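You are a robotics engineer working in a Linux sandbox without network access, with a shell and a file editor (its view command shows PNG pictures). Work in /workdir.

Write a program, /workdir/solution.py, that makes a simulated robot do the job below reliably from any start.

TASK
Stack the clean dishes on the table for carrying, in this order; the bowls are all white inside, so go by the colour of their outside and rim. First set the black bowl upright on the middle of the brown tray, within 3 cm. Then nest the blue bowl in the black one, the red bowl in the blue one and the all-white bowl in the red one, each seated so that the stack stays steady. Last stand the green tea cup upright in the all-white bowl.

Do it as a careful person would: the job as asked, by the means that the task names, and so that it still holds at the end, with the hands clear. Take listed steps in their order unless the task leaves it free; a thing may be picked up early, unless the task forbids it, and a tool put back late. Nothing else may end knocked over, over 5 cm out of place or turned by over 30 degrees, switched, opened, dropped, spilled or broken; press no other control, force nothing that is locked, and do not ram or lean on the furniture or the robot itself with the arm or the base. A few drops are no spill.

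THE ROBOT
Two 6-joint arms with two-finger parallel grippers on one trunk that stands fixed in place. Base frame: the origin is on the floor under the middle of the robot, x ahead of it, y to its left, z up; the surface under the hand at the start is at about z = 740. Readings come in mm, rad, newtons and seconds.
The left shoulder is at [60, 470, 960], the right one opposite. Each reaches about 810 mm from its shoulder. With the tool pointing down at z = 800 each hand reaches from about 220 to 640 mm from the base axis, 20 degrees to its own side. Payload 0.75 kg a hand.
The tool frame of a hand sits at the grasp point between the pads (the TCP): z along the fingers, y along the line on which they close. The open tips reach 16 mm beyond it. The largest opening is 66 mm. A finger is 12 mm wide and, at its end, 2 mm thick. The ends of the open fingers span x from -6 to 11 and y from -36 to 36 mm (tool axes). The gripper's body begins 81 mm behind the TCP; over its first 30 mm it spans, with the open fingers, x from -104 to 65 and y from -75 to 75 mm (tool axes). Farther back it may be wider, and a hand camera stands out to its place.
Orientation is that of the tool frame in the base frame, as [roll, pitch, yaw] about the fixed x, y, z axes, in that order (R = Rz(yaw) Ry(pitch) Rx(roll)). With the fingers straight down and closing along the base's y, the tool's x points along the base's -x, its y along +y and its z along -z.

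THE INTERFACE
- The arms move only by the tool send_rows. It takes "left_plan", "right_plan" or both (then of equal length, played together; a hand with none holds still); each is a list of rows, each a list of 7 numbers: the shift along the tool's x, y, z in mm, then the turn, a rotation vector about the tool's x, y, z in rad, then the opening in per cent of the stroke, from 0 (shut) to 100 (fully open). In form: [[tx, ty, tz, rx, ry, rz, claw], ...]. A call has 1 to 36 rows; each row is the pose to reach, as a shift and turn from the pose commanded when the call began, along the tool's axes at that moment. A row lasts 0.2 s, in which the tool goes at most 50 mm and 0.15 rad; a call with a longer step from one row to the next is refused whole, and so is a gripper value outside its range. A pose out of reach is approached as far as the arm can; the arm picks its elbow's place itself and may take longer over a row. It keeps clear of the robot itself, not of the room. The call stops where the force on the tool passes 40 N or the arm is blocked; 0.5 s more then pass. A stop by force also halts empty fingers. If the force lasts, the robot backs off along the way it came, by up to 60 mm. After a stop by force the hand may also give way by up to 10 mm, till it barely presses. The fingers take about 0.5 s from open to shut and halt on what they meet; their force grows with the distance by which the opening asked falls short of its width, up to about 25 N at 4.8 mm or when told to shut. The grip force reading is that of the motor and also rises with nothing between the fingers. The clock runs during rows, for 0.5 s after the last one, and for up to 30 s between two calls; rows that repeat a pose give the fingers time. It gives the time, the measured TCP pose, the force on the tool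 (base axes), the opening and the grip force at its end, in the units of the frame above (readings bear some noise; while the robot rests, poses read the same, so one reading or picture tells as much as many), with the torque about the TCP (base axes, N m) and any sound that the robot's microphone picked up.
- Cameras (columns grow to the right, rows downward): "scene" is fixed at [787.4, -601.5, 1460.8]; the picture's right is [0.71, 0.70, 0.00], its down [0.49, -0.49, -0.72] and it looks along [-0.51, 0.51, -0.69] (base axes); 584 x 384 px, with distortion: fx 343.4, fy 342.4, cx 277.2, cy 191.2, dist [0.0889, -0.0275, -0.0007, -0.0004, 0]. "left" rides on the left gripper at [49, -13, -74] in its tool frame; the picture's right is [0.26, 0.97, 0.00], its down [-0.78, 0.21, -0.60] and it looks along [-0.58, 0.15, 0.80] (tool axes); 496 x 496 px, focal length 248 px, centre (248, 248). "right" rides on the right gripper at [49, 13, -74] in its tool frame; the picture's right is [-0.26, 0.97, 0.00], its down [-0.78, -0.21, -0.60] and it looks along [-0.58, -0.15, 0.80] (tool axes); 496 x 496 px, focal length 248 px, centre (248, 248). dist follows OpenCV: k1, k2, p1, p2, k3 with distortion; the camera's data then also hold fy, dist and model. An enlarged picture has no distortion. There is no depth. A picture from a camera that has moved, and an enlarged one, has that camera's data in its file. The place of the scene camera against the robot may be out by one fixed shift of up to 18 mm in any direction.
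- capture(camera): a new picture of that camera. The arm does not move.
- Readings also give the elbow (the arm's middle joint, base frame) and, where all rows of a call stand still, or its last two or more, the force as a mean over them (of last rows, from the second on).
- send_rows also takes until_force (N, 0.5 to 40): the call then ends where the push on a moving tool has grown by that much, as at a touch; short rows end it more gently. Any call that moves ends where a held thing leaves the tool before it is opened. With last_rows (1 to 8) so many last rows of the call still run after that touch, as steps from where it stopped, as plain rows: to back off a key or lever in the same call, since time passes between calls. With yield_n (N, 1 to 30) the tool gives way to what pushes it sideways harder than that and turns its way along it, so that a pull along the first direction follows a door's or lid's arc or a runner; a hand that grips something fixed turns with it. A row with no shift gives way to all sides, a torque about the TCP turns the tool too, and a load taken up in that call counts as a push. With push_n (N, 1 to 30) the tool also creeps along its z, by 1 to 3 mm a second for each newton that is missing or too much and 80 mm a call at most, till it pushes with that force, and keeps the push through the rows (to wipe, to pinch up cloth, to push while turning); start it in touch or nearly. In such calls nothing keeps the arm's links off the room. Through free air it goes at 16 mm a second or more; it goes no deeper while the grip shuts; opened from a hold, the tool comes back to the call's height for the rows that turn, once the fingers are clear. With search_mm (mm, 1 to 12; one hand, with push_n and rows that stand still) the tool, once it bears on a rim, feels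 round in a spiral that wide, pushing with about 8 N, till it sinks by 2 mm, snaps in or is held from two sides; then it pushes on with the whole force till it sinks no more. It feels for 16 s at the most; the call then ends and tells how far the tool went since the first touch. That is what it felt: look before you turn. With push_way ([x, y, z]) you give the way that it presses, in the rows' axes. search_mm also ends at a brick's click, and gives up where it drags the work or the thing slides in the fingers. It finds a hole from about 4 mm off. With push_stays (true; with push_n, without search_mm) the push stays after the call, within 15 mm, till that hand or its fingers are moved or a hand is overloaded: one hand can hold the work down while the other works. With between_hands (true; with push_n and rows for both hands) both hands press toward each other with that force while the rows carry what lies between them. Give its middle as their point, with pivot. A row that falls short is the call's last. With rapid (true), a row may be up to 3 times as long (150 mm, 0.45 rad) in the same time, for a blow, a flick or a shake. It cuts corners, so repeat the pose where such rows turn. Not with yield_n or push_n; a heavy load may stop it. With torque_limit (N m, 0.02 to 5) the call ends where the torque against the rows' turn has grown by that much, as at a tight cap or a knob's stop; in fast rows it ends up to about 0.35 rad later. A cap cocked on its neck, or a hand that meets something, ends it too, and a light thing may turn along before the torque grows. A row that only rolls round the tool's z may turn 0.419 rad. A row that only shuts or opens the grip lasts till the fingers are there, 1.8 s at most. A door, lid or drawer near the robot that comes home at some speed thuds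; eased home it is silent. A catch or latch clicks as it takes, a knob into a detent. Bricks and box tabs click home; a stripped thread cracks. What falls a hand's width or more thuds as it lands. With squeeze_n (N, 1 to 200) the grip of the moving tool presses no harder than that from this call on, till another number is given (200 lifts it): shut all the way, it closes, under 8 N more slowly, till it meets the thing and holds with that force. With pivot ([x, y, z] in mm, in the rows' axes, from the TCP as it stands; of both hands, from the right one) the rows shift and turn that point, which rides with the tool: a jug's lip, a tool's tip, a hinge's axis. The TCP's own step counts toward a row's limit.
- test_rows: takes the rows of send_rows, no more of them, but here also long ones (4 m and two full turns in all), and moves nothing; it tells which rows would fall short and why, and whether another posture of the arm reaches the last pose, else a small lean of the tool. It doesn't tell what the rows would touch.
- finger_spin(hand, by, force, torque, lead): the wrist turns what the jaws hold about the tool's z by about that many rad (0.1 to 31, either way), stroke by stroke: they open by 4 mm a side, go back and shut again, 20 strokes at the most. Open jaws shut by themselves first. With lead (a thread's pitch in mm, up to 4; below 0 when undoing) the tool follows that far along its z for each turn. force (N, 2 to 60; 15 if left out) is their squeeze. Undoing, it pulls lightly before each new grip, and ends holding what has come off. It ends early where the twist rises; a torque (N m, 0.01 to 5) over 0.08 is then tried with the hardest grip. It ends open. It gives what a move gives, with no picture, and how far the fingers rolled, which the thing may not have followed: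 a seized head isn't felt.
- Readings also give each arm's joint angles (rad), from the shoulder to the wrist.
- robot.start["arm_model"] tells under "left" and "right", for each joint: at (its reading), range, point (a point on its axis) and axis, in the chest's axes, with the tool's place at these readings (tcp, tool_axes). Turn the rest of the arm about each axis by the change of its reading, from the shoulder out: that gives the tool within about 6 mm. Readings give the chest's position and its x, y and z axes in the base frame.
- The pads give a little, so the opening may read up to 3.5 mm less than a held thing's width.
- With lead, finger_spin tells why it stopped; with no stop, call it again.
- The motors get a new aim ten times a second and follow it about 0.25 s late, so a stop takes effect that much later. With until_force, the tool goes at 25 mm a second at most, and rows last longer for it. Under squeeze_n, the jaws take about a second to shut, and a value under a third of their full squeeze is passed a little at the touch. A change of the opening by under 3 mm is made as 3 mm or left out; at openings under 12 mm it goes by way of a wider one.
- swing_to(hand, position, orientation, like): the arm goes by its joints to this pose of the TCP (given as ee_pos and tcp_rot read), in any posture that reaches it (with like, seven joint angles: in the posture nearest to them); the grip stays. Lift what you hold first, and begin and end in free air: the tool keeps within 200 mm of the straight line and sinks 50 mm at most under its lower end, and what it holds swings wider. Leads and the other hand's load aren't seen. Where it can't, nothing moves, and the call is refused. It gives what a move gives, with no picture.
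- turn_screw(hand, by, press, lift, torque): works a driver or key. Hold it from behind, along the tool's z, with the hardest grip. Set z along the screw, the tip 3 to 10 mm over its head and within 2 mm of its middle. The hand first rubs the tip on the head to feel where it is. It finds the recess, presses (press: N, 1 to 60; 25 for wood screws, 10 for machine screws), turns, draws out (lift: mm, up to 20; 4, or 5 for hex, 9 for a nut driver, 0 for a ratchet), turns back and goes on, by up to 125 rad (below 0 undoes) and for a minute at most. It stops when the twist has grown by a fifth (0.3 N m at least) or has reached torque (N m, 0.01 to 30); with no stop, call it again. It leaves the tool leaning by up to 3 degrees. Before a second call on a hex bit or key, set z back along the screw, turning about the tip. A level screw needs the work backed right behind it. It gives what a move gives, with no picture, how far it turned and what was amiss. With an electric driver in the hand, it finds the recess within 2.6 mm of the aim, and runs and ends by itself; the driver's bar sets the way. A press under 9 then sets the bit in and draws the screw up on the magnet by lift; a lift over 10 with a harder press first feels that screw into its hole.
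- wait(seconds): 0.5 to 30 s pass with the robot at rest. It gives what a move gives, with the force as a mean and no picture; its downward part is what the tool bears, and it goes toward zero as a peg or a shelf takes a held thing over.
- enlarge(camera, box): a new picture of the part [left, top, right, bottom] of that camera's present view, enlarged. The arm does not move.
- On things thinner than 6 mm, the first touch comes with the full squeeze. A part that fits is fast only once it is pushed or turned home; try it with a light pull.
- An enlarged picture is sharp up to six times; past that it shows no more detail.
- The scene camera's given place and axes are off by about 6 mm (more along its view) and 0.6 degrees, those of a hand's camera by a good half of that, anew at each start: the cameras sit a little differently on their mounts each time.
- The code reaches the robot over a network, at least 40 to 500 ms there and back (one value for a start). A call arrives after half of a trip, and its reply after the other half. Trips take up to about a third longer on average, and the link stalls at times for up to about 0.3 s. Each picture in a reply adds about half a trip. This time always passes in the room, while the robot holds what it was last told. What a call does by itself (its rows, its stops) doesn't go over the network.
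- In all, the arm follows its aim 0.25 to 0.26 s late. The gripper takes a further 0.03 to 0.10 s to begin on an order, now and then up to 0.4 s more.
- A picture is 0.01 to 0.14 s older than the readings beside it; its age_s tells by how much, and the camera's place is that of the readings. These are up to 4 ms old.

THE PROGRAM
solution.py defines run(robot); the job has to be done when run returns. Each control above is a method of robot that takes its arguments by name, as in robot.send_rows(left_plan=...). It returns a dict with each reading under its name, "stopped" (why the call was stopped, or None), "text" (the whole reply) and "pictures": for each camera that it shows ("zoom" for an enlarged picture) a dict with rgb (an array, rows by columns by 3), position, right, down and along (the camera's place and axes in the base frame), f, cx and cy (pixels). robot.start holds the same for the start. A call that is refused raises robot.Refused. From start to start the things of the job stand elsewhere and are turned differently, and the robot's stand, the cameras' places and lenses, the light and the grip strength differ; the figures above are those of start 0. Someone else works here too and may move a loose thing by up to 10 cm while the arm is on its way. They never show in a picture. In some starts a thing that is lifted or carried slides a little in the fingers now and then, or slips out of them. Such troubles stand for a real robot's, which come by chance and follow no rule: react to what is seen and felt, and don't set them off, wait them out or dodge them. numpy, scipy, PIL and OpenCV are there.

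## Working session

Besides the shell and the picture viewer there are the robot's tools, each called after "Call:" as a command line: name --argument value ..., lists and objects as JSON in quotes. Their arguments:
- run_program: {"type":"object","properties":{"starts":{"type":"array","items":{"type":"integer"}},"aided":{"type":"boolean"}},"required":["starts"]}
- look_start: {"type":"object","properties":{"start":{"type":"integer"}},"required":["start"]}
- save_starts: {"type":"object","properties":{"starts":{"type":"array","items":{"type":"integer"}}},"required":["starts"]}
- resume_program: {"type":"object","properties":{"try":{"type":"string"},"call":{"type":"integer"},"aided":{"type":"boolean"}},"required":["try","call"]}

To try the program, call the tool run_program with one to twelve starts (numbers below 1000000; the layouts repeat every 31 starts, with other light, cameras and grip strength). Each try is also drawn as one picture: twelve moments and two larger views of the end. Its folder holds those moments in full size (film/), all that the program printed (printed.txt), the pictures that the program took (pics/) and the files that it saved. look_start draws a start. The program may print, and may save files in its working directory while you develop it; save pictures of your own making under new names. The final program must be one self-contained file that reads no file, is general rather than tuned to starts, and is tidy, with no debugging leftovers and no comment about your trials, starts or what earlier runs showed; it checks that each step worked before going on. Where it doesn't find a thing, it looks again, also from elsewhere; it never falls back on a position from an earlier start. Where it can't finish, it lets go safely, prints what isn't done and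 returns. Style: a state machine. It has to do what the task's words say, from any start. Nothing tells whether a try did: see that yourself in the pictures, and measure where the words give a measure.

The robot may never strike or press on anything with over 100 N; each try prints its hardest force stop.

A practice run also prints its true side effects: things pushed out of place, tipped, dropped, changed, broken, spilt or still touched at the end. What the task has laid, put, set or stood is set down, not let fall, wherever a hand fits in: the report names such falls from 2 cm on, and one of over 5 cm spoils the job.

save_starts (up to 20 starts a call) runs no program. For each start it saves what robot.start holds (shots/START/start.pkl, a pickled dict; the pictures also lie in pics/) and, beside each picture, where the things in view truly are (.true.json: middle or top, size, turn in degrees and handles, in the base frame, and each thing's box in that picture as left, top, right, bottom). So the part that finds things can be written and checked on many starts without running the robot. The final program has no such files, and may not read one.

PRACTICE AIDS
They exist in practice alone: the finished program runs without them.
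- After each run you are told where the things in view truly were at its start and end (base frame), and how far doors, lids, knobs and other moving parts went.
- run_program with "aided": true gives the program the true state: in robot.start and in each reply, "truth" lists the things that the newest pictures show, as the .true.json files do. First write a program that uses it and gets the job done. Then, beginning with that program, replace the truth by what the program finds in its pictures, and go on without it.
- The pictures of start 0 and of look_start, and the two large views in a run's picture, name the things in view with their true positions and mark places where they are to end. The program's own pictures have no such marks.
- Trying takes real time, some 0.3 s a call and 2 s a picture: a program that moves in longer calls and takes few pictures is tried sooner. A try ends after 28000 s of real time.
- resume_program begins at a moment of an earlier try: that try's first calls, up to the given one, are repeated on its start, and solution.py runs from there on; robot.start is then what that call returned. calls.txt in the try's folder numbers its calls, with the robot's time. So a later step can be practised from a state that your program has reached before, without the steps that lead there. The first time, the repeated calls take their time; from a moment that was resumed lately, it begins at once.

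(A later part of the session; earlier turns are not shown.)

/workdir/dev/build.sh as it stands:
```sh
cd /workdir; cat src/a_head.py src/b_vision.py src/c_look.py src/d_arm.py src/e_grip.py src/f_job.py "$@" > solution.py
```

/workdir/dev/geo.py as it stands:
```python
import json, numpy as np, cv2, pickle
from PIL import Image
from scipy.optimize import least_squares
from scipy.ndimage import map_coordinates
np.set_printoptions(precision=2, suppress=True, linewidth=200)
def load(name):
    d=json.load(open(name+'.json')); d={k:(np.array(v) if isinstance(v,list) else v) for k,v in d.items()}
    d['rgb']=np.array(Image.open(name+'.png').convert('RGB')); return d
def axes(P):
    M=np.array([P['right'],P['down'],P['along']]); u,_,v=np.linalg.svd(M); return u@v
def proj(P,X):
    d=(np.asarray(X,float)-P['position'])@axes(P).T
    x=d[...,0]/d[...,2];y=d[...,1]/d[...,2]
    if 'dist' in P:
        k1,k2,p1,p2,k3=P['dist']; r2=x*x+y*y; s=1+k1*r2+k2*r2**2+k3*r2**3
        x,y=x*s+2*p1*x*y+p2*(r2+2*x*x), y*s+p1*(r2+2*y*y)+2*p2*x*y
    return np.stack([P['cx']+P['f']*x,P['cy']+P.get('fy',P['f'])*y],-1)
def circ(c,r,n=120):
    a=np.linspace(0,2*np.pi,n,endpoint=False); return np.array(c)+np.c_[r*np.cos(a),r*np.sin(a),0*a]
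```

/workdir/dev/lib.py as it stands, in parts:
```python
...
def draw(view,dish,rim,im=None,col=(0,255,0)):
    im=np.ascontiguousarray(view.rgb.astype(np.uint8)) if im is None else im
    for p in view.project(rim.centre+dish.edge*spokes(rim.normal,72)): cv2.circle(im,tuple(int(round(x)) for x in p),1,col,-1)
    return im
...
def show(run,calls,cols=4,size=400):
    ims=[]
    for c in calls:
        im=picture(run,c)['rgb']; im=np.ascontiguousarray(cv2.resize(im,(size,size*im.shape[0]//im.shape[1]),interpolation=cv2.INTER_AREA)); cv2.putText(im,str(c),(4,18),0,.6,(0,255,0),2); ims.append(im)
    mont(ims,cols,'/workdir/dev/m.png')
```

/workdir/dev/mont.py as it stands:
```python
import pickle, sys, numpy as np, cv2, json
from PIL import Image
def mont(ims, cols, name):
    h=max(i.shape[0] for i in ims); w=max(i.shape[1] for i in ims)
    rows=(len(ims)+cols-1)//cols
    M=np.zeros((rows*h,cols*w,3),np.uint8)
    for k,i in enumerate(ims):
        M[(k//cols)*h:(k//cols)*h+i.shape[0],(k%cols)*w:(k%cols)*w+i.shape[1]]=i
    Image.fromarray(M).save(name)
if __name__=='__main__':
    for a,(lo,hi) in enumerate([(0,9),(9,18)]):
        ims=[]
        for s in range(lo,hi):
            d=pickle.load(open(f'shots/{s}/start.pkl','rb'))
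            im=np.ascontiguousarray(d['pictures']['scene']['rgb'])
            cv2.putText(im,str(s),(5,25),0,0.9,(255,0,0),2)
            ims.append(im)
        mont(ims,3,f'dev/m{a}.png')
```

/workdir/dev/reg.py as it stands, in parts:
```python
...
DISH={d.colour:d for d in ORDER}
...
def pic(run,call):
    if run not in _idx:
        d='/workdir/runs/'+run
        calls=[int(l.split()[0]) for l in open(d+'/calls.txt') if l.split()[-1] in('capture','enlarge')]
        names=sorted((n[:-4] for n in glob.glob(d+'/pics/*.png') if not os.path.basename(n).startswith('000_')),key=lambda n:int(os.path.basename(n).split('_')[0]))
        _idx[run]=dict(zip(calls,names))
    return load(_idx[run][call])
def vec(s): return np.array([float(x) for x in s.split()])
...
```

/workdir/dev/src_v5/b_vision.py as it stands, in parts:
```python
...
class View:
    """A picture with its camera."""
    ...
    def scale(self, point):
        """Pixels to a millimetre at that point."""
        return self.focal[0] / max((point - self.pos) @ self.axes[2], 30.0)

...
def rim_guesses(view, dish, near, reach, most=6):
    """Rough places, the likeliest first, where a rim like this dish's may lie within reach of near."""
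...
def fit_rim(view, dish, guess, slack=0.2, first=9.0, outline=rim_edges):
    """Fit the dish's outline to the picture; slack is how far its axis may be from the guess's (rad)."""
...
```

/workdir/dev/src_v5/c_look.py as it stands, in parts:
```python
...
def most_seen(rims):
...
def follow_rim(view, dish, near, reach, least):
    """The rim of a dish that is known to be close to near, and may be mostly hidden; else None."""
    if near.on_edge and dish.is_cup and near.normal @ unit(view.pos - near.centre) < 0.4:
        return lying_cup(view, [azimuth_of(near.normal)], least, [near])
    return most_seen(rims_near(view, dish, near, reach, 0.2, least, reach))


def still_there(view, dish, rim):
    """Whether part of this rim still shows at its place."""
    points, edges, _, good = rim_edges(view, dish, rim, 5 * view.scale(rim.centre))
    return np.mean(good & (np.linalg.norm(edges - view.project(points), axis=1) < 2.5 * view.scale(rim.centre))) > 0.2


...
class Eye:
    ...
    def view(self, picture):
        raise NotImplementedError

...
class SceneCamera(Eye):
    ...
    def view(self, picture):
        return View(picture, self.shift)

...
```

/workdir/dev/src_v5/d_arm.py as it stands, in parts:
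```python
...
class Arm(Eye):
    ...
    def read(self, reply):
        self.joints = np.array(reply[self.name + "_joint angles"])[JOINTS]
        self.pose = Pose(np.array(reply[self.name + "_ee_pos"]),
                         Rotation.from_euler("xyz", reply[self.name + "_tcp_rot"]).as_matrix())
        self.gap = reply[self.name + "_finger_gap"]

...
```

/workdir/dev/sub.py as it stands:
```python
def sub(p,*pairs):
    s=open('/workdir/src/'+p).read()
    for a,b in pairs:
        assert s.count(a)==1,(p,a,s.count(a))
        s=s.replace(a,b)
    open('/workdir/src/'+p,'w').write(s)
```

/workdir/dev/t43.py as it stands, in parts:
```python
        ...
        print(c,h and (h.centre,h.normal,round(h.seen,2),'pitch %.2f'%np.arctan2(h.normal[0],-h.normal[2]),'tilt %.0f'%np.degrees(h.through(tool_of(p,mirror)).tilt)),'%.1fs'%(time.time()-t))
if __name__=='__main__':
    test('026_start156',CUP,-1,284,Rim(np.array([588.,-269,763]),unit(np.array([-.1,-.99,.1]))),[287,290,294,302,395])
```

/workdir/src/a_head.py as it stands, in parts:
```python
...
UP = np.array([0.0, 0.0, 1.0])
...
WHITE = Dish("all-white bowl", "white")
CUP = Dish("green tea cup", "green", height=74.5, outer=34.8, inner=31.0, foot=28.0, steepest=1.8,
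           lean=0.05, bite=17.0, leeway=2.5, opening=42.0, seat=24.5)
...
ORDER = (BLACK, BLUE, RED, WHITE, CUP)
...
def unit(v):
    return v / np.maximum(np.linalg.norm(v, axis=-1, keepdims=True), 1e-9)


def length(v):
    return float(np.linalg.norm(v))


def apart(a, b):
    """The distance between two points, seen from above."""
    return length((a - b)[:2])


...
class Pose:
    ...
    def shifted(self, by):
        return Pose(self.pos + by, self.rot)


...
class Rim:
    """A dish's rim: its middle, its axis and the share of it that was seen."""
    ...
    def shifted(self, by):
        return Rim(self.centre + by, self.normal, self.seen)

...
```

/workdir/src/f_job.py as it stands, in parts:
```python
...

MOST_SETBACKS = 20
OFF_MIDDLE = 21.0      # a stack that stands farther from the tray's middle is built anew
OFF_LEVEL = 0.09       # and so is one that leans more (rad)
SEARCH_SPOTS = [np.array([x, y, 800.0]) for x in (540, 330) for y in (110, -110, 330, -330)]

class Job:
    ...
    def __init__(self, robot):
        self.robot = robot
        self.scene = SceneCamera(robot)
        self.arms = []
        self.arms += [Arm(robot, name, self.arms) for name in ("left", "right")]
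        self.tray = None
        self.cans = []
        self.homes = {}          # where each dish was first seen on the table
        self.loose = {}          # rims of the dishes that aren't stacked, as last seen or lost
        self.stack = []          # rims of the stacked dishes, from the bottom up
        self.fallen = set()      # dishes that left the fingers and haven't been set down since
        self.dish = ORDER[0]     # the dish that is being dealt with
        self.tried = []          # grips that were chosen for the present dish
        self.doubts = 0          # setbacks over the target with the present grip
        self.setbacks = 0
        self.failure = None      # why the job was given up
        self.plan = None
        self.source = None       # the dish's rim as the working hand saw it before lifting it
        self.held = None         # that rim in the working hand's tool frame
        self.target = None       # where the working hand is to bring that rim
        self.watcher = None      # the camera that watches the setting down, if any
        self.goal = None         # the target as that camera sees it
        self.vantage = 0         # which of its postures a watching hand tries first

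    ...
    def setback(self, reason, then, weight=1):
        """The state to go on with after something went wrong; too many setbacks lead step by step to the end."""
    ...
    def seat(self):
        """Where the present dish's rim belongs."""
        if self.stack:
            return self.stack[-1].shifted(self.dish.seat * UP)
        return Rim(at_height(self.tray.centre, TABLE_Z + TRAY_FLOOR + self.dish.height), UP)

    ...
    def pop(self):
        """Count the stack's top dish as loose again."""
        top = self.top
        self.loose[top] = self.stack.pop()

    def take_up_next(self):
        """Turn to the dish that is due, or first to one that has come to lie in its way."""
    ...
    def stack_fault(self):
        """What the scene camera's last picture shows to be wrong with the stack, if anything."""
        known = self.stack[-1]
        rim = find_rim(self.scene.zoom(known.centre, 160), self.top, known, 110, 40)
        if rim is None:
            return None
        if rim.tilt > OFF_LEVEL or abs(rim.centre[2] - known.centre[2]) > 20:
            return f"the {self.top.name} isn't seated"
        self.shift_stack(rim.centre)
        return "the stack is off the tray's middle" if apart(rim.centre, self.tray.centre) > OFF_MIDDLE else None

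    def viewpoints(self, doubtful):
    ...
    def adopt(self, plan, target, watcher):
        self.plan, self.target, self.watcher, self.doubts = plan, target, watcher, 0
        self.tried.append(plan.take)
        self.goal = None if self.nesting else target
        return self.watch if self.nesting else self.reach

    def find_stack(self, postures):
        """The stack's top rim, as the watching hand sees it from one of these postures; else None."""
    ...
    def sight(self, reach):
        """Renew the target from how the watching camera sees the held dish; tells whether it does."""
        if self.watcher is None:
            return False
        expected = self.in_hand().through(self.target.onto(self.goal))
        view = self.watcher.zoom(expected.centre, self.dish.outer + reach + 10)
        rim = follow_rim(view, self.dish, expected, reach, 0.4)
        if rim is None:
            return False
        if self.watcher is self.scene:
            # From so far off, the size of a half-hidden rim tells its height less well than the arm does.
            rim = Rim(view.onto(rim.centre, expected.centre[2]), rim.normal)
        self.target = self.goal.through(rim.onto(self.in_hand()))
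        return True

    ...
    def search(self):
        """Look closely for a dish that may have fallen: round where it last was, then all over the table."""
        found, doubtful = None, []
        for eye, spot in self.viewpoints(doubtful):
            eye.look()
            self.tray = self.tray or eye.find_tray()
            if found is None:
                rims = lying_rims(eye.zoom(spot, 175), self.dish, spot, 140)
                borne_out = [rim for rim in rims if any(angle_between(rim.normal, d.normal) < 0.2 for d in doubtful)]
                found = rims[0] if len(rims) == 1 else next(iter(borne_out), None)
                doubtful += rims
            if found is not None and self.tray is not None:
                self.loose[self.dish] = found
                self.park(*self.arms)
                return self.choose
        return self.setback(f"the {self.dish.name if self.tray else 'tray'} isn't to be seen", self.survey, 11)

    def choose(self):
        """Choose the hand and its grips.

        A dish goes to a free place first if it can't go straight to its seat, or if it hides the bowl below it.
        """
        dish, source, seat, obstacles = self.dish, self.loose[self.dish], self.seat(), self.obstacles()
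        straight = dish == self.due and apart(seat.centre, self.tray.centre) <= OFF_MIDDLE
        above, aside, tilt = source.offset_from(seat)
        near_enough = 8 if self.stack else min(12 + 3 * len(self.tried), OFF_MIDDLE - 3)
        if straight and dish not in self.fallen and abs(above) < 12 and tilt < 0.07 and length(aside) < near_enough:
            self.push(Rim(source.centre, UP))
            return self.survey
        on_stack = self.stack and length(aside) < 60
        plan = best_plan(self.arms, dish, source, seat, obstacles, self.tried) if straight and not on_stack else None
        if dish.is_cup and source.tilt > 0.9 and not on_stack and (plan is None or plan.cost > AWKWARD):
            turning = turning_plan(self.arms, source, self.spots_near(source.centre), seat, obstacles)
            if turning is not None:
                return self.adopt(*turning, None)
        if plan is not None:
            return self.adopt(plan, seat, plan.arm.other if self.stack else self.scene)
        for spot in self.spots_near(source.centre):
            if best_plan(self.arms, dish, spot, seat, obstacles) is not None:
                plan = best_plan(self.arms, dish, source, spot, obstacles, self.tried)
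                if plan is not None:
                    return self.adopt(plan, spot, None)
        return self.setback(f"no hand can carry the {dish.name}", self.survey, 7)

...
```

```bash
cd /workdir && grep -n "stack_fault\|SETBACK\|MISHAP\| az " runs/037_start187/trace.txt | cut -c1-175; sed -n '/#67[0-9]/,/#70[0-9]/p' runs/037_start187/trace.txt | cut -c1-200 | head -40
```

```text
5:   #188 stack_fault red [ 340. -139.  848.] d[ 1. -0.  1.] n7.2 s0.85  TRUE [ 348 -127  816]t7y-143 [ 348 -125  797]t7y31
6:   SETBACK the red bowl isn't seated
11:   #194 stack_fault blue NONE  TRUE [ 348 -127  816]t7y-143 [ 348 -125  797]t7y31
13:    red right az -250/-117 f-1 p0.00 c0.4 tray [ 342. -149.  760.] cans [array([656.,  72., 862.])] shift [0.  0.  7.1]
35:   #227 stack_fault blue [ 345. -137.  830.] d[6. 2. 0.] n6.0 s0.83  TRUE [ 350 -125  796]t6y41 [ 350 -127  775]t0y104
36:   SETBACK the blue bowl isn't seated
42:   #234 stack_fault black NONE  TRUE [ 350 -125  796]t6y41 [ 350 -127  775]t0y104
44:    blue right az -251/-239 f-1 p0.00 c1.7 tray [ 342. -149.  760.] cans [array([656.,  72., 862.])] shift [0.  0.  7.1]
68:   #269 stack_fault black [ 350. -134.  807.] d[11.  5. -6.] n0.4 s0.86  TRUE [ 358 -125  775]t0y128
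70:    blue right az -45/-131 f-1 p0.00 c0.8 tray [ 342. -149.  760.] cans [array([656.,  72., 862.])] shift [0.  0.  7.1]
77:   SETBACK the fingers don't get round the blue bowl's rim
84:   #290 stack_fault black [ 349. -133.  806.] d[-1.  1. -7.] n0.2 s0.86  TRUE [ 358 -125  775]t0y128
86:    blue right az -225/-131 f-1 p0.00 c0.7 tray [ 342. -149.  760.] cans [array([656.,  72., 862.])] shift [0.  0.  7.1]
115:   #329 stack_fault blue [ 355. -134.  827.] d[ 6. -1. -7.] n0.8 s0.83  TRUE [ 361 -125  793]t0y137 [ 361 -125  775]t0y130
117:    red right az -117/-131 f-1 p0.00 c0.3 tray [ 342. -149.  760.] cans [array([656.,  72., 862.])] shift [0.  0.  7.1]
150:   #370 stack_fault red [ 352. -133.  838.] d[-2.  1. -7.] n0.5 s0.85  TRUE [ 361 -125  807]t0y-7 [ 361 -125  793]t0y137
152:    white right az -232/-131 f-1 p0.00 c0.4 tray [ 342. -149.  760.] cans [array([656.,  72., 862.])] shift [0.  0.  7.1]
180:   #408 stack_fault white [ 349. -130.  857.] d[ -4.   3. -11.] n1.0 s0.89  TRUE [ 362 -123  828]t1y155 [ 362 -124  807]t0y-7
182:    green right az -156/-130 f-1 p0.00 c0.2 tray [ 342. -149.  760.] cans [array([656.,  72., 862.])] shift [0.  0.  7.1]
209:   #446 stack_fault green [ 348. -129.  882.] d[ -0.   2. -11.] n1.1 s1.00  TRUE [ 361 -122  846]t1y24 [ 362 -123  828]t1y155
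210:   SETBACK the stack is off the tray's middle
213:   #450 stack_fault white NONE  TRUE [ 361 -122  846]t1y24 [ 362 -123  828]t1y155
215:    green right az -130/-137 f-1 p0.00 c1.6 tray [ 342. -149.  760.] cans [array([656.,  72., 862.])] shift [0.  0.  7.1]
234:   #478 stack_fault white [ 349. -130.  857.] d[  1.  -1. -11.] n1.2 s0.89  TRUE [ 362 -123  828]t1y155 [ 362 -123  806]t1y-7
236:    green right az -106/-130 f-1 p0.00 c1.2 tray [ 342. -149.  760.] cans [array([656.,  72., 862.])] shift [0.  0.  7.1]
269:   #521 stack_fault green [ 348. -129.  881.] d[ -1.   2. -12.] n1.2 s1.00  TRUE [ 363 -122  846]t1y0 [ 362 -123  828]t1y155
270:   SETBACK the stack is off the tray's middle
273:   #525 stack_fault white NONE  TRUE [ 363 -122  846]t1y0 [ 362 -123  828]t1y155
275:    green right az -131/-137 f1 p0.00 c1.6 tray [ 342. -149.  760.] cans [array([656.,  72., 862.])] shift [0.  0.  7.1]
294:   #551 stack_fault white [ 349. -130.  857.] d[  2.  -1. -11.] n1.2 s0.88  TRUE [ 362 -123  828]t1y154 [ 362 -123  806]t0y-8
296:    green right az -46/-130 f1 p-0.15 c1.7 tray [ 342. -149.  760.] cans [array([656.,  72., 862.])] shift [0.  0.  7.1]
327:   #591 stack_fault green [ 348. -128.  881.] d[ -2.   2. -12.] n1.2 s1.00  TRUE [ 362 -121  846]t1y-111 [ 362 -122  828]t1y154
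328:   SETBACK the stack is off the tray's middle
331:   #595 stack_fault white NONE  TRUE [ 362 -121  846]t1y-111 [ 362 -122  828]t1y154
333:    green right az -100/-137 f1 p0.00 c1.7 tray [ 342. -149.  760.] cans [array([656.,  72., 862.])] shift [0.  0.  7.1]
352:   #621 stack_fault white [ 352. -129.  857.] d[  4.  -1. -11.] n1.2 s0.90  TRUE [ 364 -121  828]t1y153 [ 364 -122  806]t0y-9
353:   SETBACK the stack is off the tray's middle
357:   #626 stack_fault red NONE  TRUE [ 364 -121  828]t1y153 [ 364 -122  806]t0y-9
359:    white right az -160/-156 f-1 p0.00 c0.7 tray [ 342. -149.  760.] cans [array([656.,  72., 862.])] shift [0.  0.  7.1]
379:   #655 stack_fault red [ 357. -137.  833.] d[  5.  -8. -12.] n0.4 s0.86  TRUE [ 365 -129  801]t0y-26 [ 365 -129  788]t0y118
381:    white right az -97/-132 f1 p0.00 c0.4 tray [ 342. -149.  760.] cans [array([656.,  72., 862.])] shift [0.  0.  7.1]
424:   SETBACK the all-white bowl isn't seated
429:   #699 stack_fault red NONE  TRUE [ 359 -123  827]t17y90 [ 362 -130  801]t0y-30
433:    white right az -251/-156 f-1 p0.00 c0.7 tray [ 342. -149.  760.] cans [array([656.,  72., 862.])] shift [0.  0.  7.1]
453:   #732 stack_fault red [ 355. -139.  834.] d[ -3.  -1. -12.] n0.6 s0.83  TRUE [ 362 -130  801]t0y-30 [ 362 -130  788]t0y114
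455:    white right az -126/-132 f1 p0.00 c0.5 tray [ 342. -149.  760.] cans [array([656.,  72., 862.])] shift [0.  0.  7.1]
499:   #769 stack_fault white [ 351. -137.  851.] d[ -4.   1. -16.] n0.8 s0.90  TRUE [ 362 -130  822]t1y174 [ 362 -130  801]t0y-31
501:    green right az -106/-131 f-1 p0.00 c1.1 tray [ 342. -149.  760.] cans [array([656.,  72., 862.])] shift [0.  0.  7.1]
532:   #808 stack_fault green [ 349. -136.  876.] d[ -2.   1. -16.] n0.8 s1.00  TRUE [ 361 -129  840]t1y175 [ 362 -130  822]t1y174
   #671 sight white [ 400. -171.  928.] d[ 20. -35.   2.] n5.3 s0.49 above 85.5 aside [ 37.2 -42.7] tilt 6.5 F [ 8.   7.8 -4.5] TRUE [ 372 -138  924]t3y104 [ 365 -129  801]t0y-26
LOWER #671 t938
   #673 sight white NONE  TRUE [338 -96 918]t4y104 [ 365 -129  801]t0y-26
   #675 sight white [ 374. -127.  859.] d[ 10.  -2. -16.] n1.2 s0.45 above 16.6 aside [9.3 0.5] tilt 2.4 F [-0.5  2.7  8.5] TRUE [348 -97 864]t4y104 [ 365 -129  802]t1y-27
   #677 sight white [ 363. -132.  868.] d[-1. -5. -4.] n1.0 s0.46 above 25.6 aside [-1.1 -5. ] tilt 0.7 F [ 9.  14.4 -3.7] TRUE [338 -98 874]t7y104 [ 365 -129  801]t0y-27
   #679 sight white [ 364. -122.  853.] d[ 2.  3. -3.] n3.2 s0.45 above 11.2 aside [-0.  5.] tilt 2.5 F [ -4.8 -12.    3.2] TRUE [341 -91 862]t8y104 [ 361 -125  803]t5y-27
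SET_DOWN #679 t948
   #684 sight white [ 368. -127.  839.] d[ 3. -1. -1.] n0.8 s0.43 above -3.6 aside [ 2.9 -0.3] tilt 1.1 F [ 3.6  6.1 -0.7] TRUE [343 -95 848]t7y103 [ 359 -120  805]t10y-27
   F [ 3.6  6.1 -0.7] gap 3.4 z 874.3
RELEASE #684 t953
CHECK #688 t965
   #689 check white [ 361. -130.  849.] d[-3. -3.  7.] n17.2 s0.94 above 7.3 aside [-3.  -2.8] tilt 16.8 F [ 3.5 13.7  2. ] TRUE [ 359 -123  827]t17y90 [ 362 -130  801]t0y-30
   SETBACK the all-white bowl isn't seated
SURVEY #689 t965
   #692 find_dishes white [ 349. -138.  854.] d[ 33. -10.  39.] n16.7 s0.92  TRUE [ 359 -123  827]t17y90 [ 362 -130  801]t0y-30
   #693 find_dishes white [ 350. -138.  855.] d[ 63. -29.  39.] n16.6 s0.93  TRUE [ 359 -123  827]t17y90 [ 362 -130  801]t0y-30
   #697 find_dishes green [478. -69. 813.] d[-17.   9. -17.] n0.2 s0.97  TRUE [492 -64 778]t0y-155
   #699 stack_fault red NONE  TRUE [ 359 -123  827]t17y90 [ 362 -130  801]t0y-30
SEARCH #699 t969
   #701 lying white at [ 357. -137.  863.] ['[ 351. -138.  855.] n[  9. -27.  96.] s0.85'] 0.2s TRUE [ 359 -123  827]t17y90 [ 362 -130  801]t0y-30
```

```bash
cd /workdir && sed -n '379,412p' runs/037_start187/trace.txt | cut -c1-200; cd dev; head -3 ../runs/037_start187/calls.txt; ls ../runs/037_start187/pics | sed -n '1,8p'; cat reg.py | head -20
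```

```text
   #655 stack_fault red [ 357. -137.  833.] d[  5.  -8. -12.] n0.4 s0.86  TRUE [ 365 -129  801]t0y-26 [ 365 -129  788]t0y118
CHOOSE #655 t910
    white right az -97/-132 f1 p0.00 c0.4 tray [ 342. -149.  760.] cans [array([656.,  72., 862.])] shift [0.  0.  7.1]
WATCH #655 t910
   #658 find_stack red [ 365. -127.  825.] d[ 1. -1. -2.] n1.3 s0.96  TRUE [ 365 -129  801]t0y-26 [ 365 -129  788]t0y118
REACH #658 t916
   #660 reach white [ 516. -278.  791.] d[  6.  -0. -10.] n3.3 s0.99  TRUE [ 520 -271  771]t0y149
STRADDLE #660 t921
   #662 straddle white [ 516. -271.  794.] d[0. 2. 1.] n2.7 s0.57 togo [ 1.8  6.6 32.9] TRUE [ 520 -271  771]t0y149
   #664 straddle white [ 516. -269.  794.] d[-1.  1. -0.] n2.7 s0.42 togo [-0.5 -1.1  0.4] TRUE [ 520 -271  771]t0y149
PINCH #664 t926
   F [-2.5 -1.2  5.5] gap 4.7 z 800.4
LIFT #665 t928
   #667 held_rim white [ 516. -268.  800.] d[ 7.  1. -2.] n3.8 s0.28  TRUE [ 518 -271  779]t5y143
   #667 held_rim white NONE  TRUE [ 518 -271  779]t5y143
   #667 held_rim white NONE  TRUE [ 518 -271  779]t5y143
   #667 held_rim white NONE  TRUE [ 518 -271  779]t5y143
   #667 held_rim white NONE  TRUE [ 518 -271  779]t5y143
   #667 held_rim white NONE  TRUE [ 518 -271  779]t5y143
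   #667 held_rim white NONE  TRUE [ 518 -271  779]t5y143
   #667 held_rim white NONE  TRUE [ 518 -271  779]t5y143
   #667 held_rim white NONE  TRUE [ 518 -271  779]t5y143
CARRY #667 t929
   #669 held_rim white [ 380. -131.  946.] d[ 4.  2. -4.] n3.9 s0.26  TRUE [ 372 -138  924]t3y104 [ 365 -129  801]t0y-26
   #669 held_rim white NONE  TRUE [ 372 -138  924]t3y104 [ 365 -129  801]t0y-26
   #669 held_rim white NONE  TRUE [ 372 -138  924]t3y104 [ 365 -129  801]t0y-26
   #669 held_rim white NONE  TRUE [ 372 -138  924]t3y104 [ 365 -129  801]t0y-26
   #669 held_rim white NONE  TRUE [ 372 -138  924]t3y104 [ 365 -129  801]t0y-26
   #669 held_rim white NONE  TRUE [ 372 -138  924]t3y104 [ 365 -129  801]t0y-26
   #669 held_rim white NONE  TRUE [ 372 -138  924]t3y104 [ 365 -129  801]t0y-26
   #669 held_rim white NONE  TRUE [ 372 -138  924]t3y104 [ 365 -129  801]t0y-26
   #669 held_rim white NONE  TRUE [ 372 -138  924]t3y104 [ 365 -129  801]t0y-26
AIM #669 t938
   #671 sight white [ 400. -171.  928.] d[ 20. -35.   2.] n5.3 s0.49 above 85.5 aside [ 37.2 -42.7] tilt 6.5 F [ 8.   7.8 -4.5] TRUE [ 372 -138  924]t3y104 [ 365 -129  801]t0y-26
1 4.8 s send_rows
2 9.2 s send_rows
3 9.2 s capture
212_zoom.json
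212_zoom.png
214_scene.json
214_scene.png
215_zoom.json
215_zoom.png
216_zoom.json
216_zoom.png
from lib import *
import re
from multiprocessing import Pool
DISH={d.colour:d for d in ORDER}
_idx={}
def pic(run,call):
    if run not in _idx:
        d='/workdir/runs/'+run
        calls=[int(l.split()[0]) for l in open(d+'/calls.txt') if l.split()[-1] in('capture','enlarge')]
        names=sorted((n[:-4] for n in glob.glob(d+'/pics/*.png') if not os.path.basename(n).startswith('000_')),key=lambda n:int(os.path.basename(n).split('_')[0]))
        _idx[run]=dict(zip(calls,names))
    return load(_idx[run][call])
def vec(s): return np.array([float(x) for x in s.split()])
def cases(pattern=('013','014','018','019')):
    out=[]
    for d in sorted(glob.glob('/workdir/runs/*/trace.txt')):
        run=d.split('/')[-2]
        if not run.startswith(pattern): continue
        count={}
        for l in open(d):
```

```bash
cd /workdir/dev && cat > t46.py <<'EOF'
from lib import *
d='/workdir/runs/037_start187'
calls=[int(l.split()[0]) for l in open(d+'/calls.txt') if l.split()[-1] in('capture','enlarge')]
names=sorted((n[:-4] for n in glob.glob(d+'/pics/*.png') if not os.path.basename(n).startswith('000_')),key=lambda n:int(os.path.basename(n).split('_')[0]))
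print(len(calls),len(names),calls[-3:])
idx=dict(zip(calls[::-1],names[::-1]))
def P(c): return load(idx[c])
if __name__=='__main__':
    ims=[]
    for c,rim in ((667,[516,-268,800]),(669,[380,-131,946]),(671,[400,-171,928]),(673,None),(675,[374,-127,859]),(679,[364,-122,853])):
        v=View(P(c)); im=np.ascontiguousarray(P(c)['rgb'].copy())
        if rim: draw(v,WHITE,Rim(np.array(rim,float),UP),im)
        im=cv2.resize(im,(480,480)); cv2.putText(im,str(c),(4,18),0,.6,(0,255,0),2); ims.append(im)
    mont(ims,3,'/workdir/dev/m.png')
EOF
python t46.py
```

```text
391 296 [806, 807, 808]
```

View /workdir/dev/m.png

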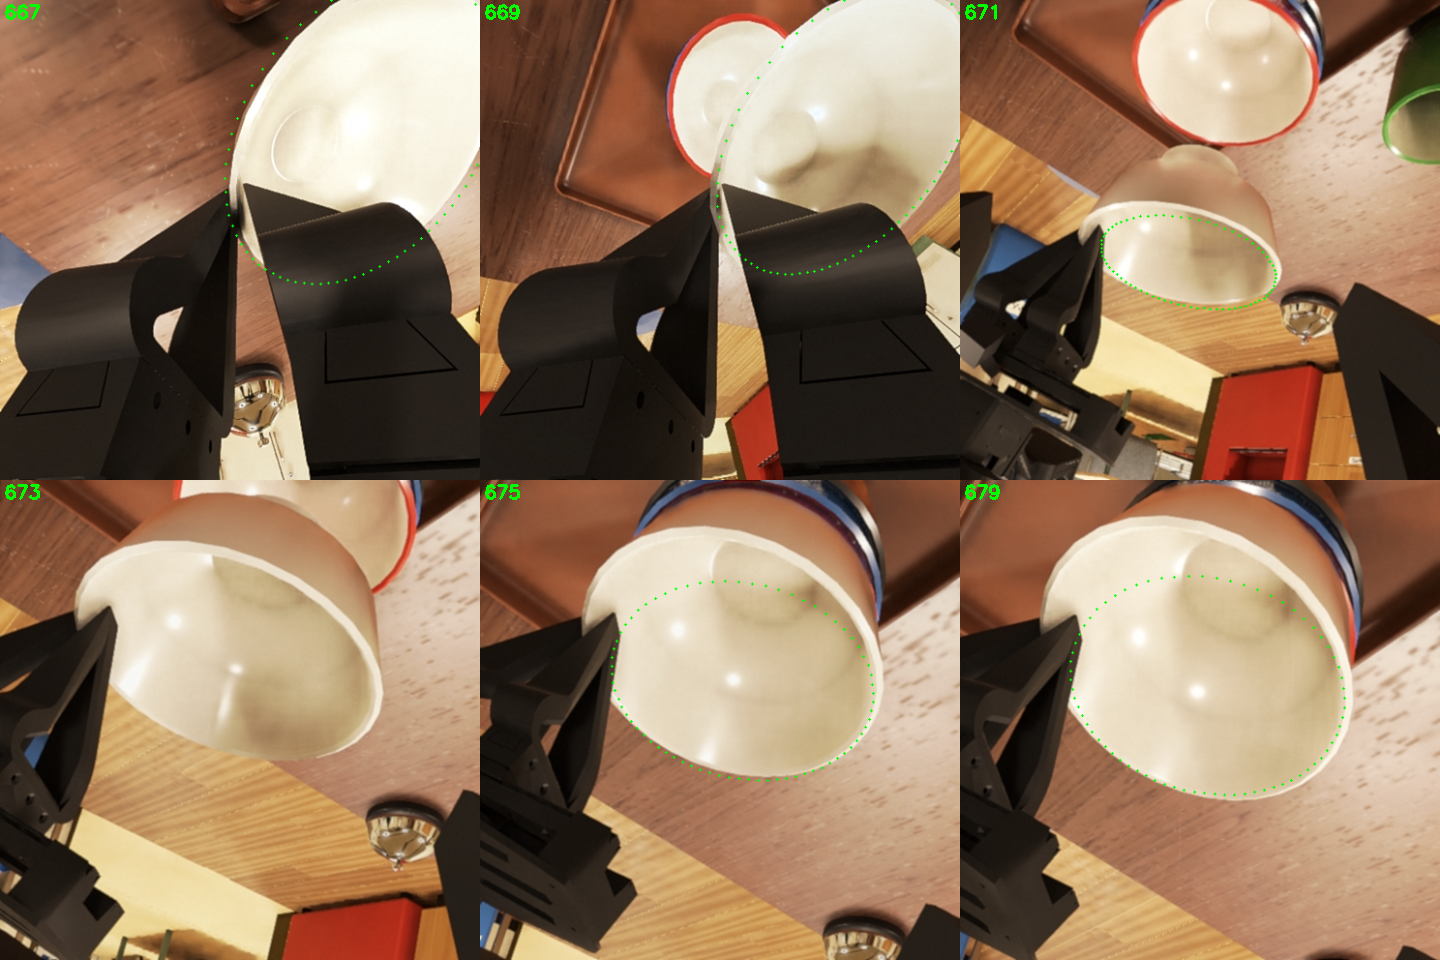

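```bash
cd /workdir && cat > /tmp/s.py <<'EOF'
import re,glob,numpy as np,collections
R=collections.defaultdict(list)
for f in sorted(glob.glob('/workdir/runs/0[23]*/trace.txt')):
    for l in open(f):
        m=re.search(r'#(\d+) sight (\w+) (NONE|\[.*?\] d\[(.*?)\] n(\S+) s(\S+))',l)
        if m: R[m[2]].append((0 if m[3]=='NONE' else float(m[6]),f.split('/')[-2],m[1],m[4]))
for c,L in R.items():
    s=np.array([x[0] for x in L]); print(c,len(s),np.percentile(s,[1,5,10,25,50]),(s<.6).sum())
    if c!='black':
        by=collections.defaultdict(list)
        for x in L:
            if x[0]<.6: by[x[1]].append('%s:%.2f'%(x[2],x[0]))
        for k,v in by.items(): print('    ',k,*v)
EOF
python /tmp/s.py
```

```text
black 326 [0.   0.57 0.62 0.7  0.77] 20
blue 280 [0.6579 0.75   0.78   0.81   0.85  ] 1
     029_start163 97:0.59
red 276 [0.685  0.7375 0.75   0.79   0.82  ] 1
     029_start172 154:0.00
white 283 [0.45  0.67  0.722 0.78  0.83 ] 7
     025_start138 145:0.48
     037_start187 671:0.49 673:0.00 675:0.45 677:0.46 679:0.45 684:0.43
green 313 [0.    0.466 0.532 0.71  0.78 ] 41
     024_start133 288:0.52 290:0.50 292:0.58 294:0.51 296:0.51 298:0.55 304:0.54
     025_start136 239:0.00 241:0.00 248:0.00
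     025_start142 207:0.56
     026_start156 292:0.00 304:0.00 315:0.00 326:0.00 337:0.00 348:0.00 359:0.00 370:0.00 381:0.00 392:0.00
     026_start157 300:0.51 302:0.53 304:0.46 311:0.49
     026_start162 246:0.58 253:0.57
     029_start167 370:0.56
     029_start170 310:0.59
     034_start188 426:0.51 428:0.44 430:0.51 432:0.47 437:0.43
     034_start190 352:0.49 354:0.51 359:0.55
     034_start200 319:0.49 321:0.50 323:0.49 331:0.47
```

```bash
cd /workdir/dev && cat > t47.py <<'EOF'
from lib import *
from t46 import P
from reg import pic
for c,near in ((671,[380,-136,926]),(673,[364,-130,890]),(675,[364,-129,875]),(679,[362,-125,856])):
    v=View(P(c)); near=Rim(np.array(near,float),UP); print(c,'scale',v.scale(near.centre),v.pos)
    for g in [near]+rim_guesses(v,WHITE,near,60,4):
        r=fit_rim(v,WHITE,g); print('   guess',g.centre,'->',r and (r.centre,r.normal,round(r.seen,2)))
    for k in (-45,-30,-15,15):
        g=near.shifted(k*unit(near.centre-v.pos)); r=fit_rim(v,WHITE,g); print('   depth',k,'->',r and (r.centre,r.normal,round(r.seen,2)))
ims=[]
for run,c,rim,dish in (('025_start138',145,None,WHITE),('034_start188',428,[360,-43,878],CUP),('034_start188',437,[362,-48,866],CUP),('034_start200',331,None,CUP),('026_start157',304,None,CUP),('034_start190',352,None,CUP)):
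    p=pic(run,c); v=View(p); im=np.ascontiguousarray(p['rgb'].copy())
    if rim: draw(v,dish,Rim(np.array(rim,float),UP),im,(255,0,0))
    im=cv2.resize(im,(400,400)); cv2.putText(im,run[4:]+' '+str(c),(4,18),0,.6,(0,255,0),2); ims.append(im)
mont(ims,3,'/workdir/dev/m.png')
EOF
python t47.py; grep -n "#14[0-9]" ../runs/025_start138/trace.txt | cut -c1-200
```

```text
391 296 [806, 807, 808]
671 scale 1.7552683978579533 [ 239.2  104.3 1100. ]
   guess [ 380. -136.  926.] -> (array([ 388.38, -154.92,  938.37]), array([ 0.08, -0.03,  1.  ]), 0.45)
   guess [ 385.69 -152.44  935.85] -> (array([ 401.8 , -168.67,  928.99]), array([ 0.11, -0.  ,  0.99]), 0.48)
   depth -45 -> (array([ 376.87, -140.77,  945.39]), array([ 0.05, -0.02,  1.  ]), 0.4)
   depth -30 -> (array([ 372.75, -135.83,  948.34]), array([ 0.04, -0.03,  1.  ]), 0.79)
   depth -15 -> (array([ 401.98, -168.85,  928.76]), array([0.11, 0.  , 0.99]), 0.47)
   depth 15 -> (array([ 400.78, -167.13,  928.6 ]), array([0.09, 0.01, 1.  ]), 0.49)
673 scale 2.2930934754443135 [ 239.3  104.2 1099.8]
   guess [ 364. -130.  890.] -> (array([ 364.31, -125.62,  922.3 ]), array([ 0.05, -0.04,  1.  ]), 0.33)
   guess [ 341.97 -123.55  914.14] -> (array([336.53, -93.38, 943.12]), array([-0.08, -0.06,  1.  ]), 0.72)
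   guess [ 378.48 -176.32  890.  ] -> (array([ 364.41, -125.92,  921.81]), array([ 0.04, -0.03,  1.  ]), 0.33)
   depth -45 -> (array([337.29, -89.27, 942.68]), array([-0.07, -0.  ,  1.  ]), 0.24)
   depth -30 -> (array([349.18, -92.08, 936.82]), array([0.04, 0.07, 1.  ]), 0.19)
   depth -15 -> (array([336.56, -93.41, 943.1 ]), array([-0.08, -0.06,  1.  ]), 0.72)
   depth 15 -> (array([ 364.04, -125.1 ,  921.63]), array([ 0.03, -0.02,  1.  ]), 0.33)
675 scale 2.392366109673025 [ 239.4  104.2 1099.7]
   guess [ 364. -129.  875.] -> (array([ 373.91, -121.99,  859.45]), array([0.01, 0.01, 1.  ]), 0.47)
   guess [348.75 -91.22 887.72] -> (array([347.05, -93.43, 888.33]), array([-0.08, -0.06,  1.  ]), 0.79)
   depth -45 -> (array([347.06, -93.43, 888.32]), array([-0.08, -0.06,  1.  ]), 0.79)
   depth -30 -> (array([347.09, -93.48, 888.26]), array([-0.08, -0.06,  1.  ]), 0.8)
   depth -15 -> (array([347.07, -93.45, 888.29]), array([-0.08, -0.06,  1.  ]), 0.81)
   depth 15 -> (array([ 373.77, -121.92,  859.25]), array([0.  , 0.02, 1.  ]), 0.46)
679 scale 2.43952348064055 [ 239.5  104.1 1099.6]
   guess [ 362. -125.  856.] -> (array([ 365.6 , -119.28,  854.5 ]), array([-0.05,  0.01,  1.  ]), 0.44)
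   guess [339.17 -72.34 896.6 ] -> (array([337.69, -87.73, 886.83]), array([-0.14, -0.08,  0.99]), 0.8)
   depth -45 -> (array([337.68, -87.72, 886.84]), array([-0.14, -0.08,  0.99]), 0.8)
   depth -30 -> (array([ 365.75, -119.59,  854.97]), array([-0.04, -0.  ,  1.  ]), 0.44)
   depth -15 -> (array([ 365.87, -119.91,  855.28]), array([-0.03, -0.01,  1.  ]), 0.44)
   depth 15 -> (array([ 365.68, -119.54,  854.53]), array([-0.05,  0.  ,  1.  ]), 0.43)
118:   #141 feel_dish white [ 496. -164.  817.] d[-0. -6.  0.] n0.5 s0.47 gap 4.8 bite 12.2 [  8.5 -51.3  18. ] [  2.5 -15.5 -55.1] TRUE [ 493 -165  788]t3y-43
119:CARRY #141 t208
120:   #143 feel_dish white [334. 107. 940.] d[ 0.  0. -0.] n3.2 s0.38 gap 4.8 bite 12.3 [  8.5 -51.4  18.2] [  2.7 -15.9 -55. ] TRUE [331 107 914]t0y17 [325 100 817]t1y20
121:AIM #143 t214
122:   #145 sight white [332. 112. 935.] d[ 1. 12.  3.] n4.4 s0.48 above 79.6 aside [8.2 5.9] tilt 0.6 F [ -8.8 -23.1  -5.1] TRUE [331 108 914]t0y17 [325 100 817]t1y20
123:LOWER #145 t214
124:   #147 sight white [328. 102. 876.] d[ 2. -2. -1.] n3.7 s0.66 above 21.7 aside [ 0.5 -6.5] tilt 1.1 F [1.2 3.  3.5] TRUE [325  93 856]t2y16 [325 100 817]t1y20
125:   #149 sight white [329. 108. 866.] d[ 1. -0. -0.] n4.4 s0.69 above 11.4 aside [ 1.2 -1.3] tilt 0.1 F [-0.5 -3.2  2.6] TRUE [326  99 846]t1y16 [325 100 817]t1y20
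126:SET_DOWN #149 t220
```

View /workdir/dev/m.png

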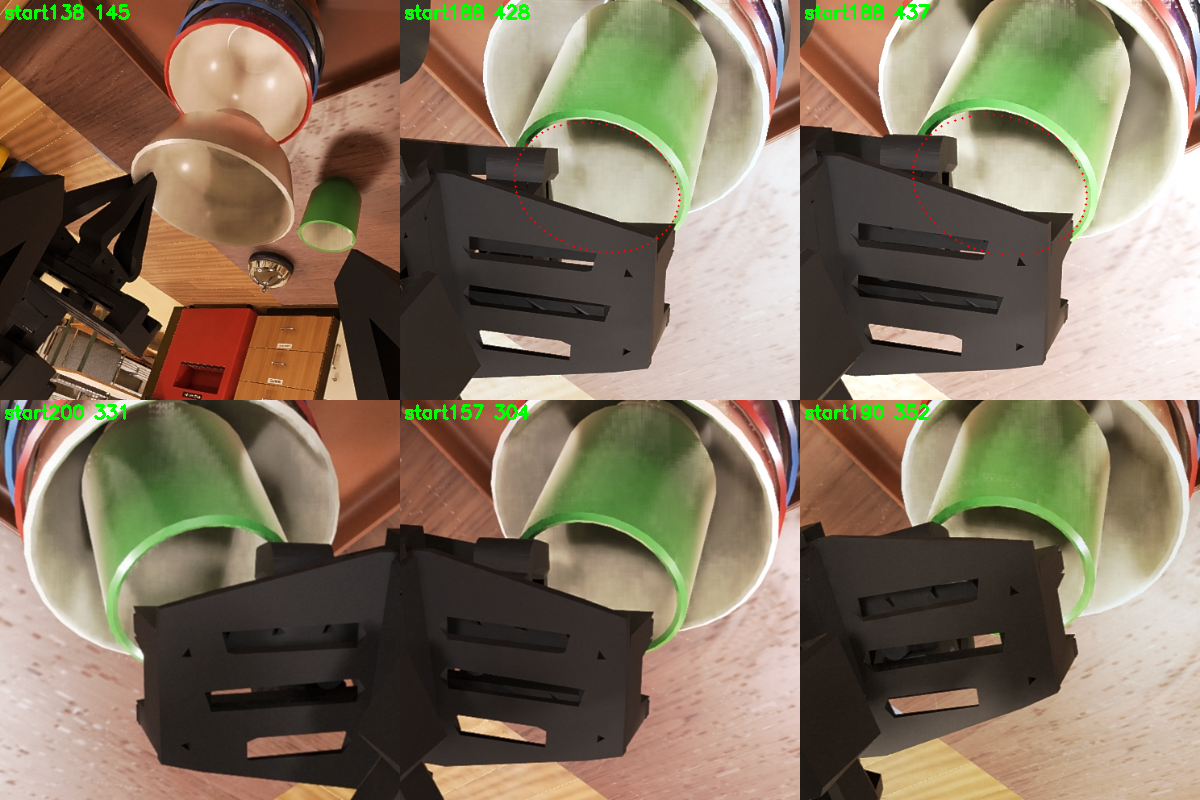

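```bash
cd /workdir && cat > /tmp/e4.py <<'EOF'
exec(open('dev/sub.py').read())
sub('c_look.py',
("""def still_there(view, dish, rim):""",'''def carried_rim(view, dish, near, reach):
    """The same for a dish in another hand: half of its rim and a finger's edge can pass for a rim farther off."""
    rim = follow_rim(view, dish, near, reach, 0.4)
    if rim is None or rim.seen > 0.6:
        return rim
    nearer = (fit_rim(view, dish, rim.shifted(step * unit(view.pos - rim.centre)), 0.2, 6.0) for step in (50, 35, 20))
    return most_seen(fit for fit in nearer if fit is not None and fit.seen > rim.seen + 0.15) or rim


def still_there(view, dish, rim):'''))
sub('f_job.py',
("rim = follow_rim(view, self.dish, expected, reach, 0.4)","rim = carried_rim(view, self.dish, expected, reach)"),
("MOST_SETBACKS = 20","MOST_SETBACKS = 26"),
("""OFF_MIDDLE = 21.0      # a stack that stands farther from the tray's middle is built anew
OFF_LEVEL = 0.09       # and so is one that leans more (rad)
""","""OFF_MIDDLE = (18.0, 20.0, 21.0, 22.0, 23.0, 24.0)      # how far from the tray's middle so many dishes may stand
OFF_LEVEL = 0.09                                       # how much the top one may lean (rad)
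"""),
("""        self.dish = ORDER[0] ""","""        self.rebuilding = False  # whether the stack is being taken down, to be built anew
        self.dish = ORDER[0] """),
("""        top = self.top
        self.loose[top] = self.stack.pop()
""","""        top = self.top
        self.loose[top] = self.stack.pop()
        self.rebuilding &= bool(self.stack)
"""),
("""        return "the stack is off the tray's middle" if apart(rim.centre, self.tray.centre) > OFF_MIDDLE else None
""","""        self.rebuilding |= apart(rim.centre, self.tray.centre) > OFF_MIDDLE[len(self.stack)]
        return "the stack is off the tray's middle" if self.rebuilding else None
"""),
("straight = dish == self.due and apart(seat.centre, self.tray.centre) <= OFF_MIDDLE","straight = dish == self.due and not self.rebuilding"),
("OFF_MIDDLE - 3)","OFF_MIDDLE[0])"),
("""        self.goal = None if self.nesting else target
        return self.watch""","""        self.goal = None if self.nesting else target
        if watcher is None:
            return self.setback(f"the {self.dish.name} can't go straight to its place", self.reach)
        return self.watch"""),
("""self.survey, 11)""","""self.survey, 14)"""),
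("""self.survey, 7)""","""self.survey, 9)"""),
)
EOF
python /tmp/e4.py && sh dev/build.sh && python dev/lint.py; cd dev; cat > t48.py <<'EOF'
from lib import *
from reg import pic,vec,DISH
from t46 import P
import re
for f in sorted(glob.glob('/workdir/runs/0[23]*/trace.txt')):
    run=f.split('/')[-2]
    for l in open(f):
        m=re.search(r'#(\d+) sight (\w+) \[(.*?)\] d\[(.*?)\] n(\S+) s(\S+).*?(TRUE .*)?$',l)
        if m and float(m[6])<.62:
            try: v=View(P(int(m[1])) if run.startswith('037') else pic(run,int(m[1])))
            except Exception as e: continue
            near=Rim(vec(m[3])-vec(m[4]),UP); a=follow_rim(v,DISH[m[2]],near,60,.4); b=carried_rim(v,DISH[m[2]],near,60)
            if a is None or length(a.centre-b.centre)>.5 or m[2]=='white': print(run,m[1],m[2],a and (a.centre.round(),round(a.seen,2)),b and (b.centre.round(),round(b.seen,2)),m[7])
EOF
python t48.py 2>&1 | cut -c1-200
```

```text
once ['__matmul__']
body_edges {'dish'}
view {'picture'}
pose {'dish'}
1793
391 296 [806, 807, 808]
020_start126 25 black None None TRUE [341 -46 845]t3y-77
025_start138 145 white (array([330., 113., 936.]), 0.48) (array([330., 113., 936.]), 0.48) TRUE [331 108 914]t0y17 [325 100 817]t1y20
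034_start191 41 black None None TRUE [322 -89 786]t3y-43
037_start187 671 white (array([ 401., -167.,  929.]), 0.48) (array([ 373., -136.,  948.]), 0.79) TRUE [ 372 -138  924]t3y104 [ 365 -129  801]t0y-26
037_start187 675 white (array([347., -93., 888.]), 0.8) (array([347., -93., 888.]), 0.8) TRUE [348 -97 864]t4y104 [ 365 -129  802]t1y-27
037_start187 677 white (array([335., -95., 898.]), 0.79) (array([335., -95., 898.]), 0.79) TRUE [338 -98 874]t7y104 [ 365 -129  801]t0y-27
037_start187 679 white (array([338., -88., 887.]), 0.8) (array([338., -88., 887.]), 0.8) TRUE [341 -91 862]t8y104 [ 361 -125  803]t5y-27
037_start187 684 white (array([341., -92., 873.]), 0.78) (array([341., -92., 873.]), 0.78) TRUE [343 -95 848]t7y103 [ 359 -120  805]t10y-27
```

```bash
cd /workdir && rm -rf dev/src_v6 && cp -r src dev/src_v6 && sh dev/build.sh dev/trace.py dev/mishap2.py
```

```text
(no output)
```

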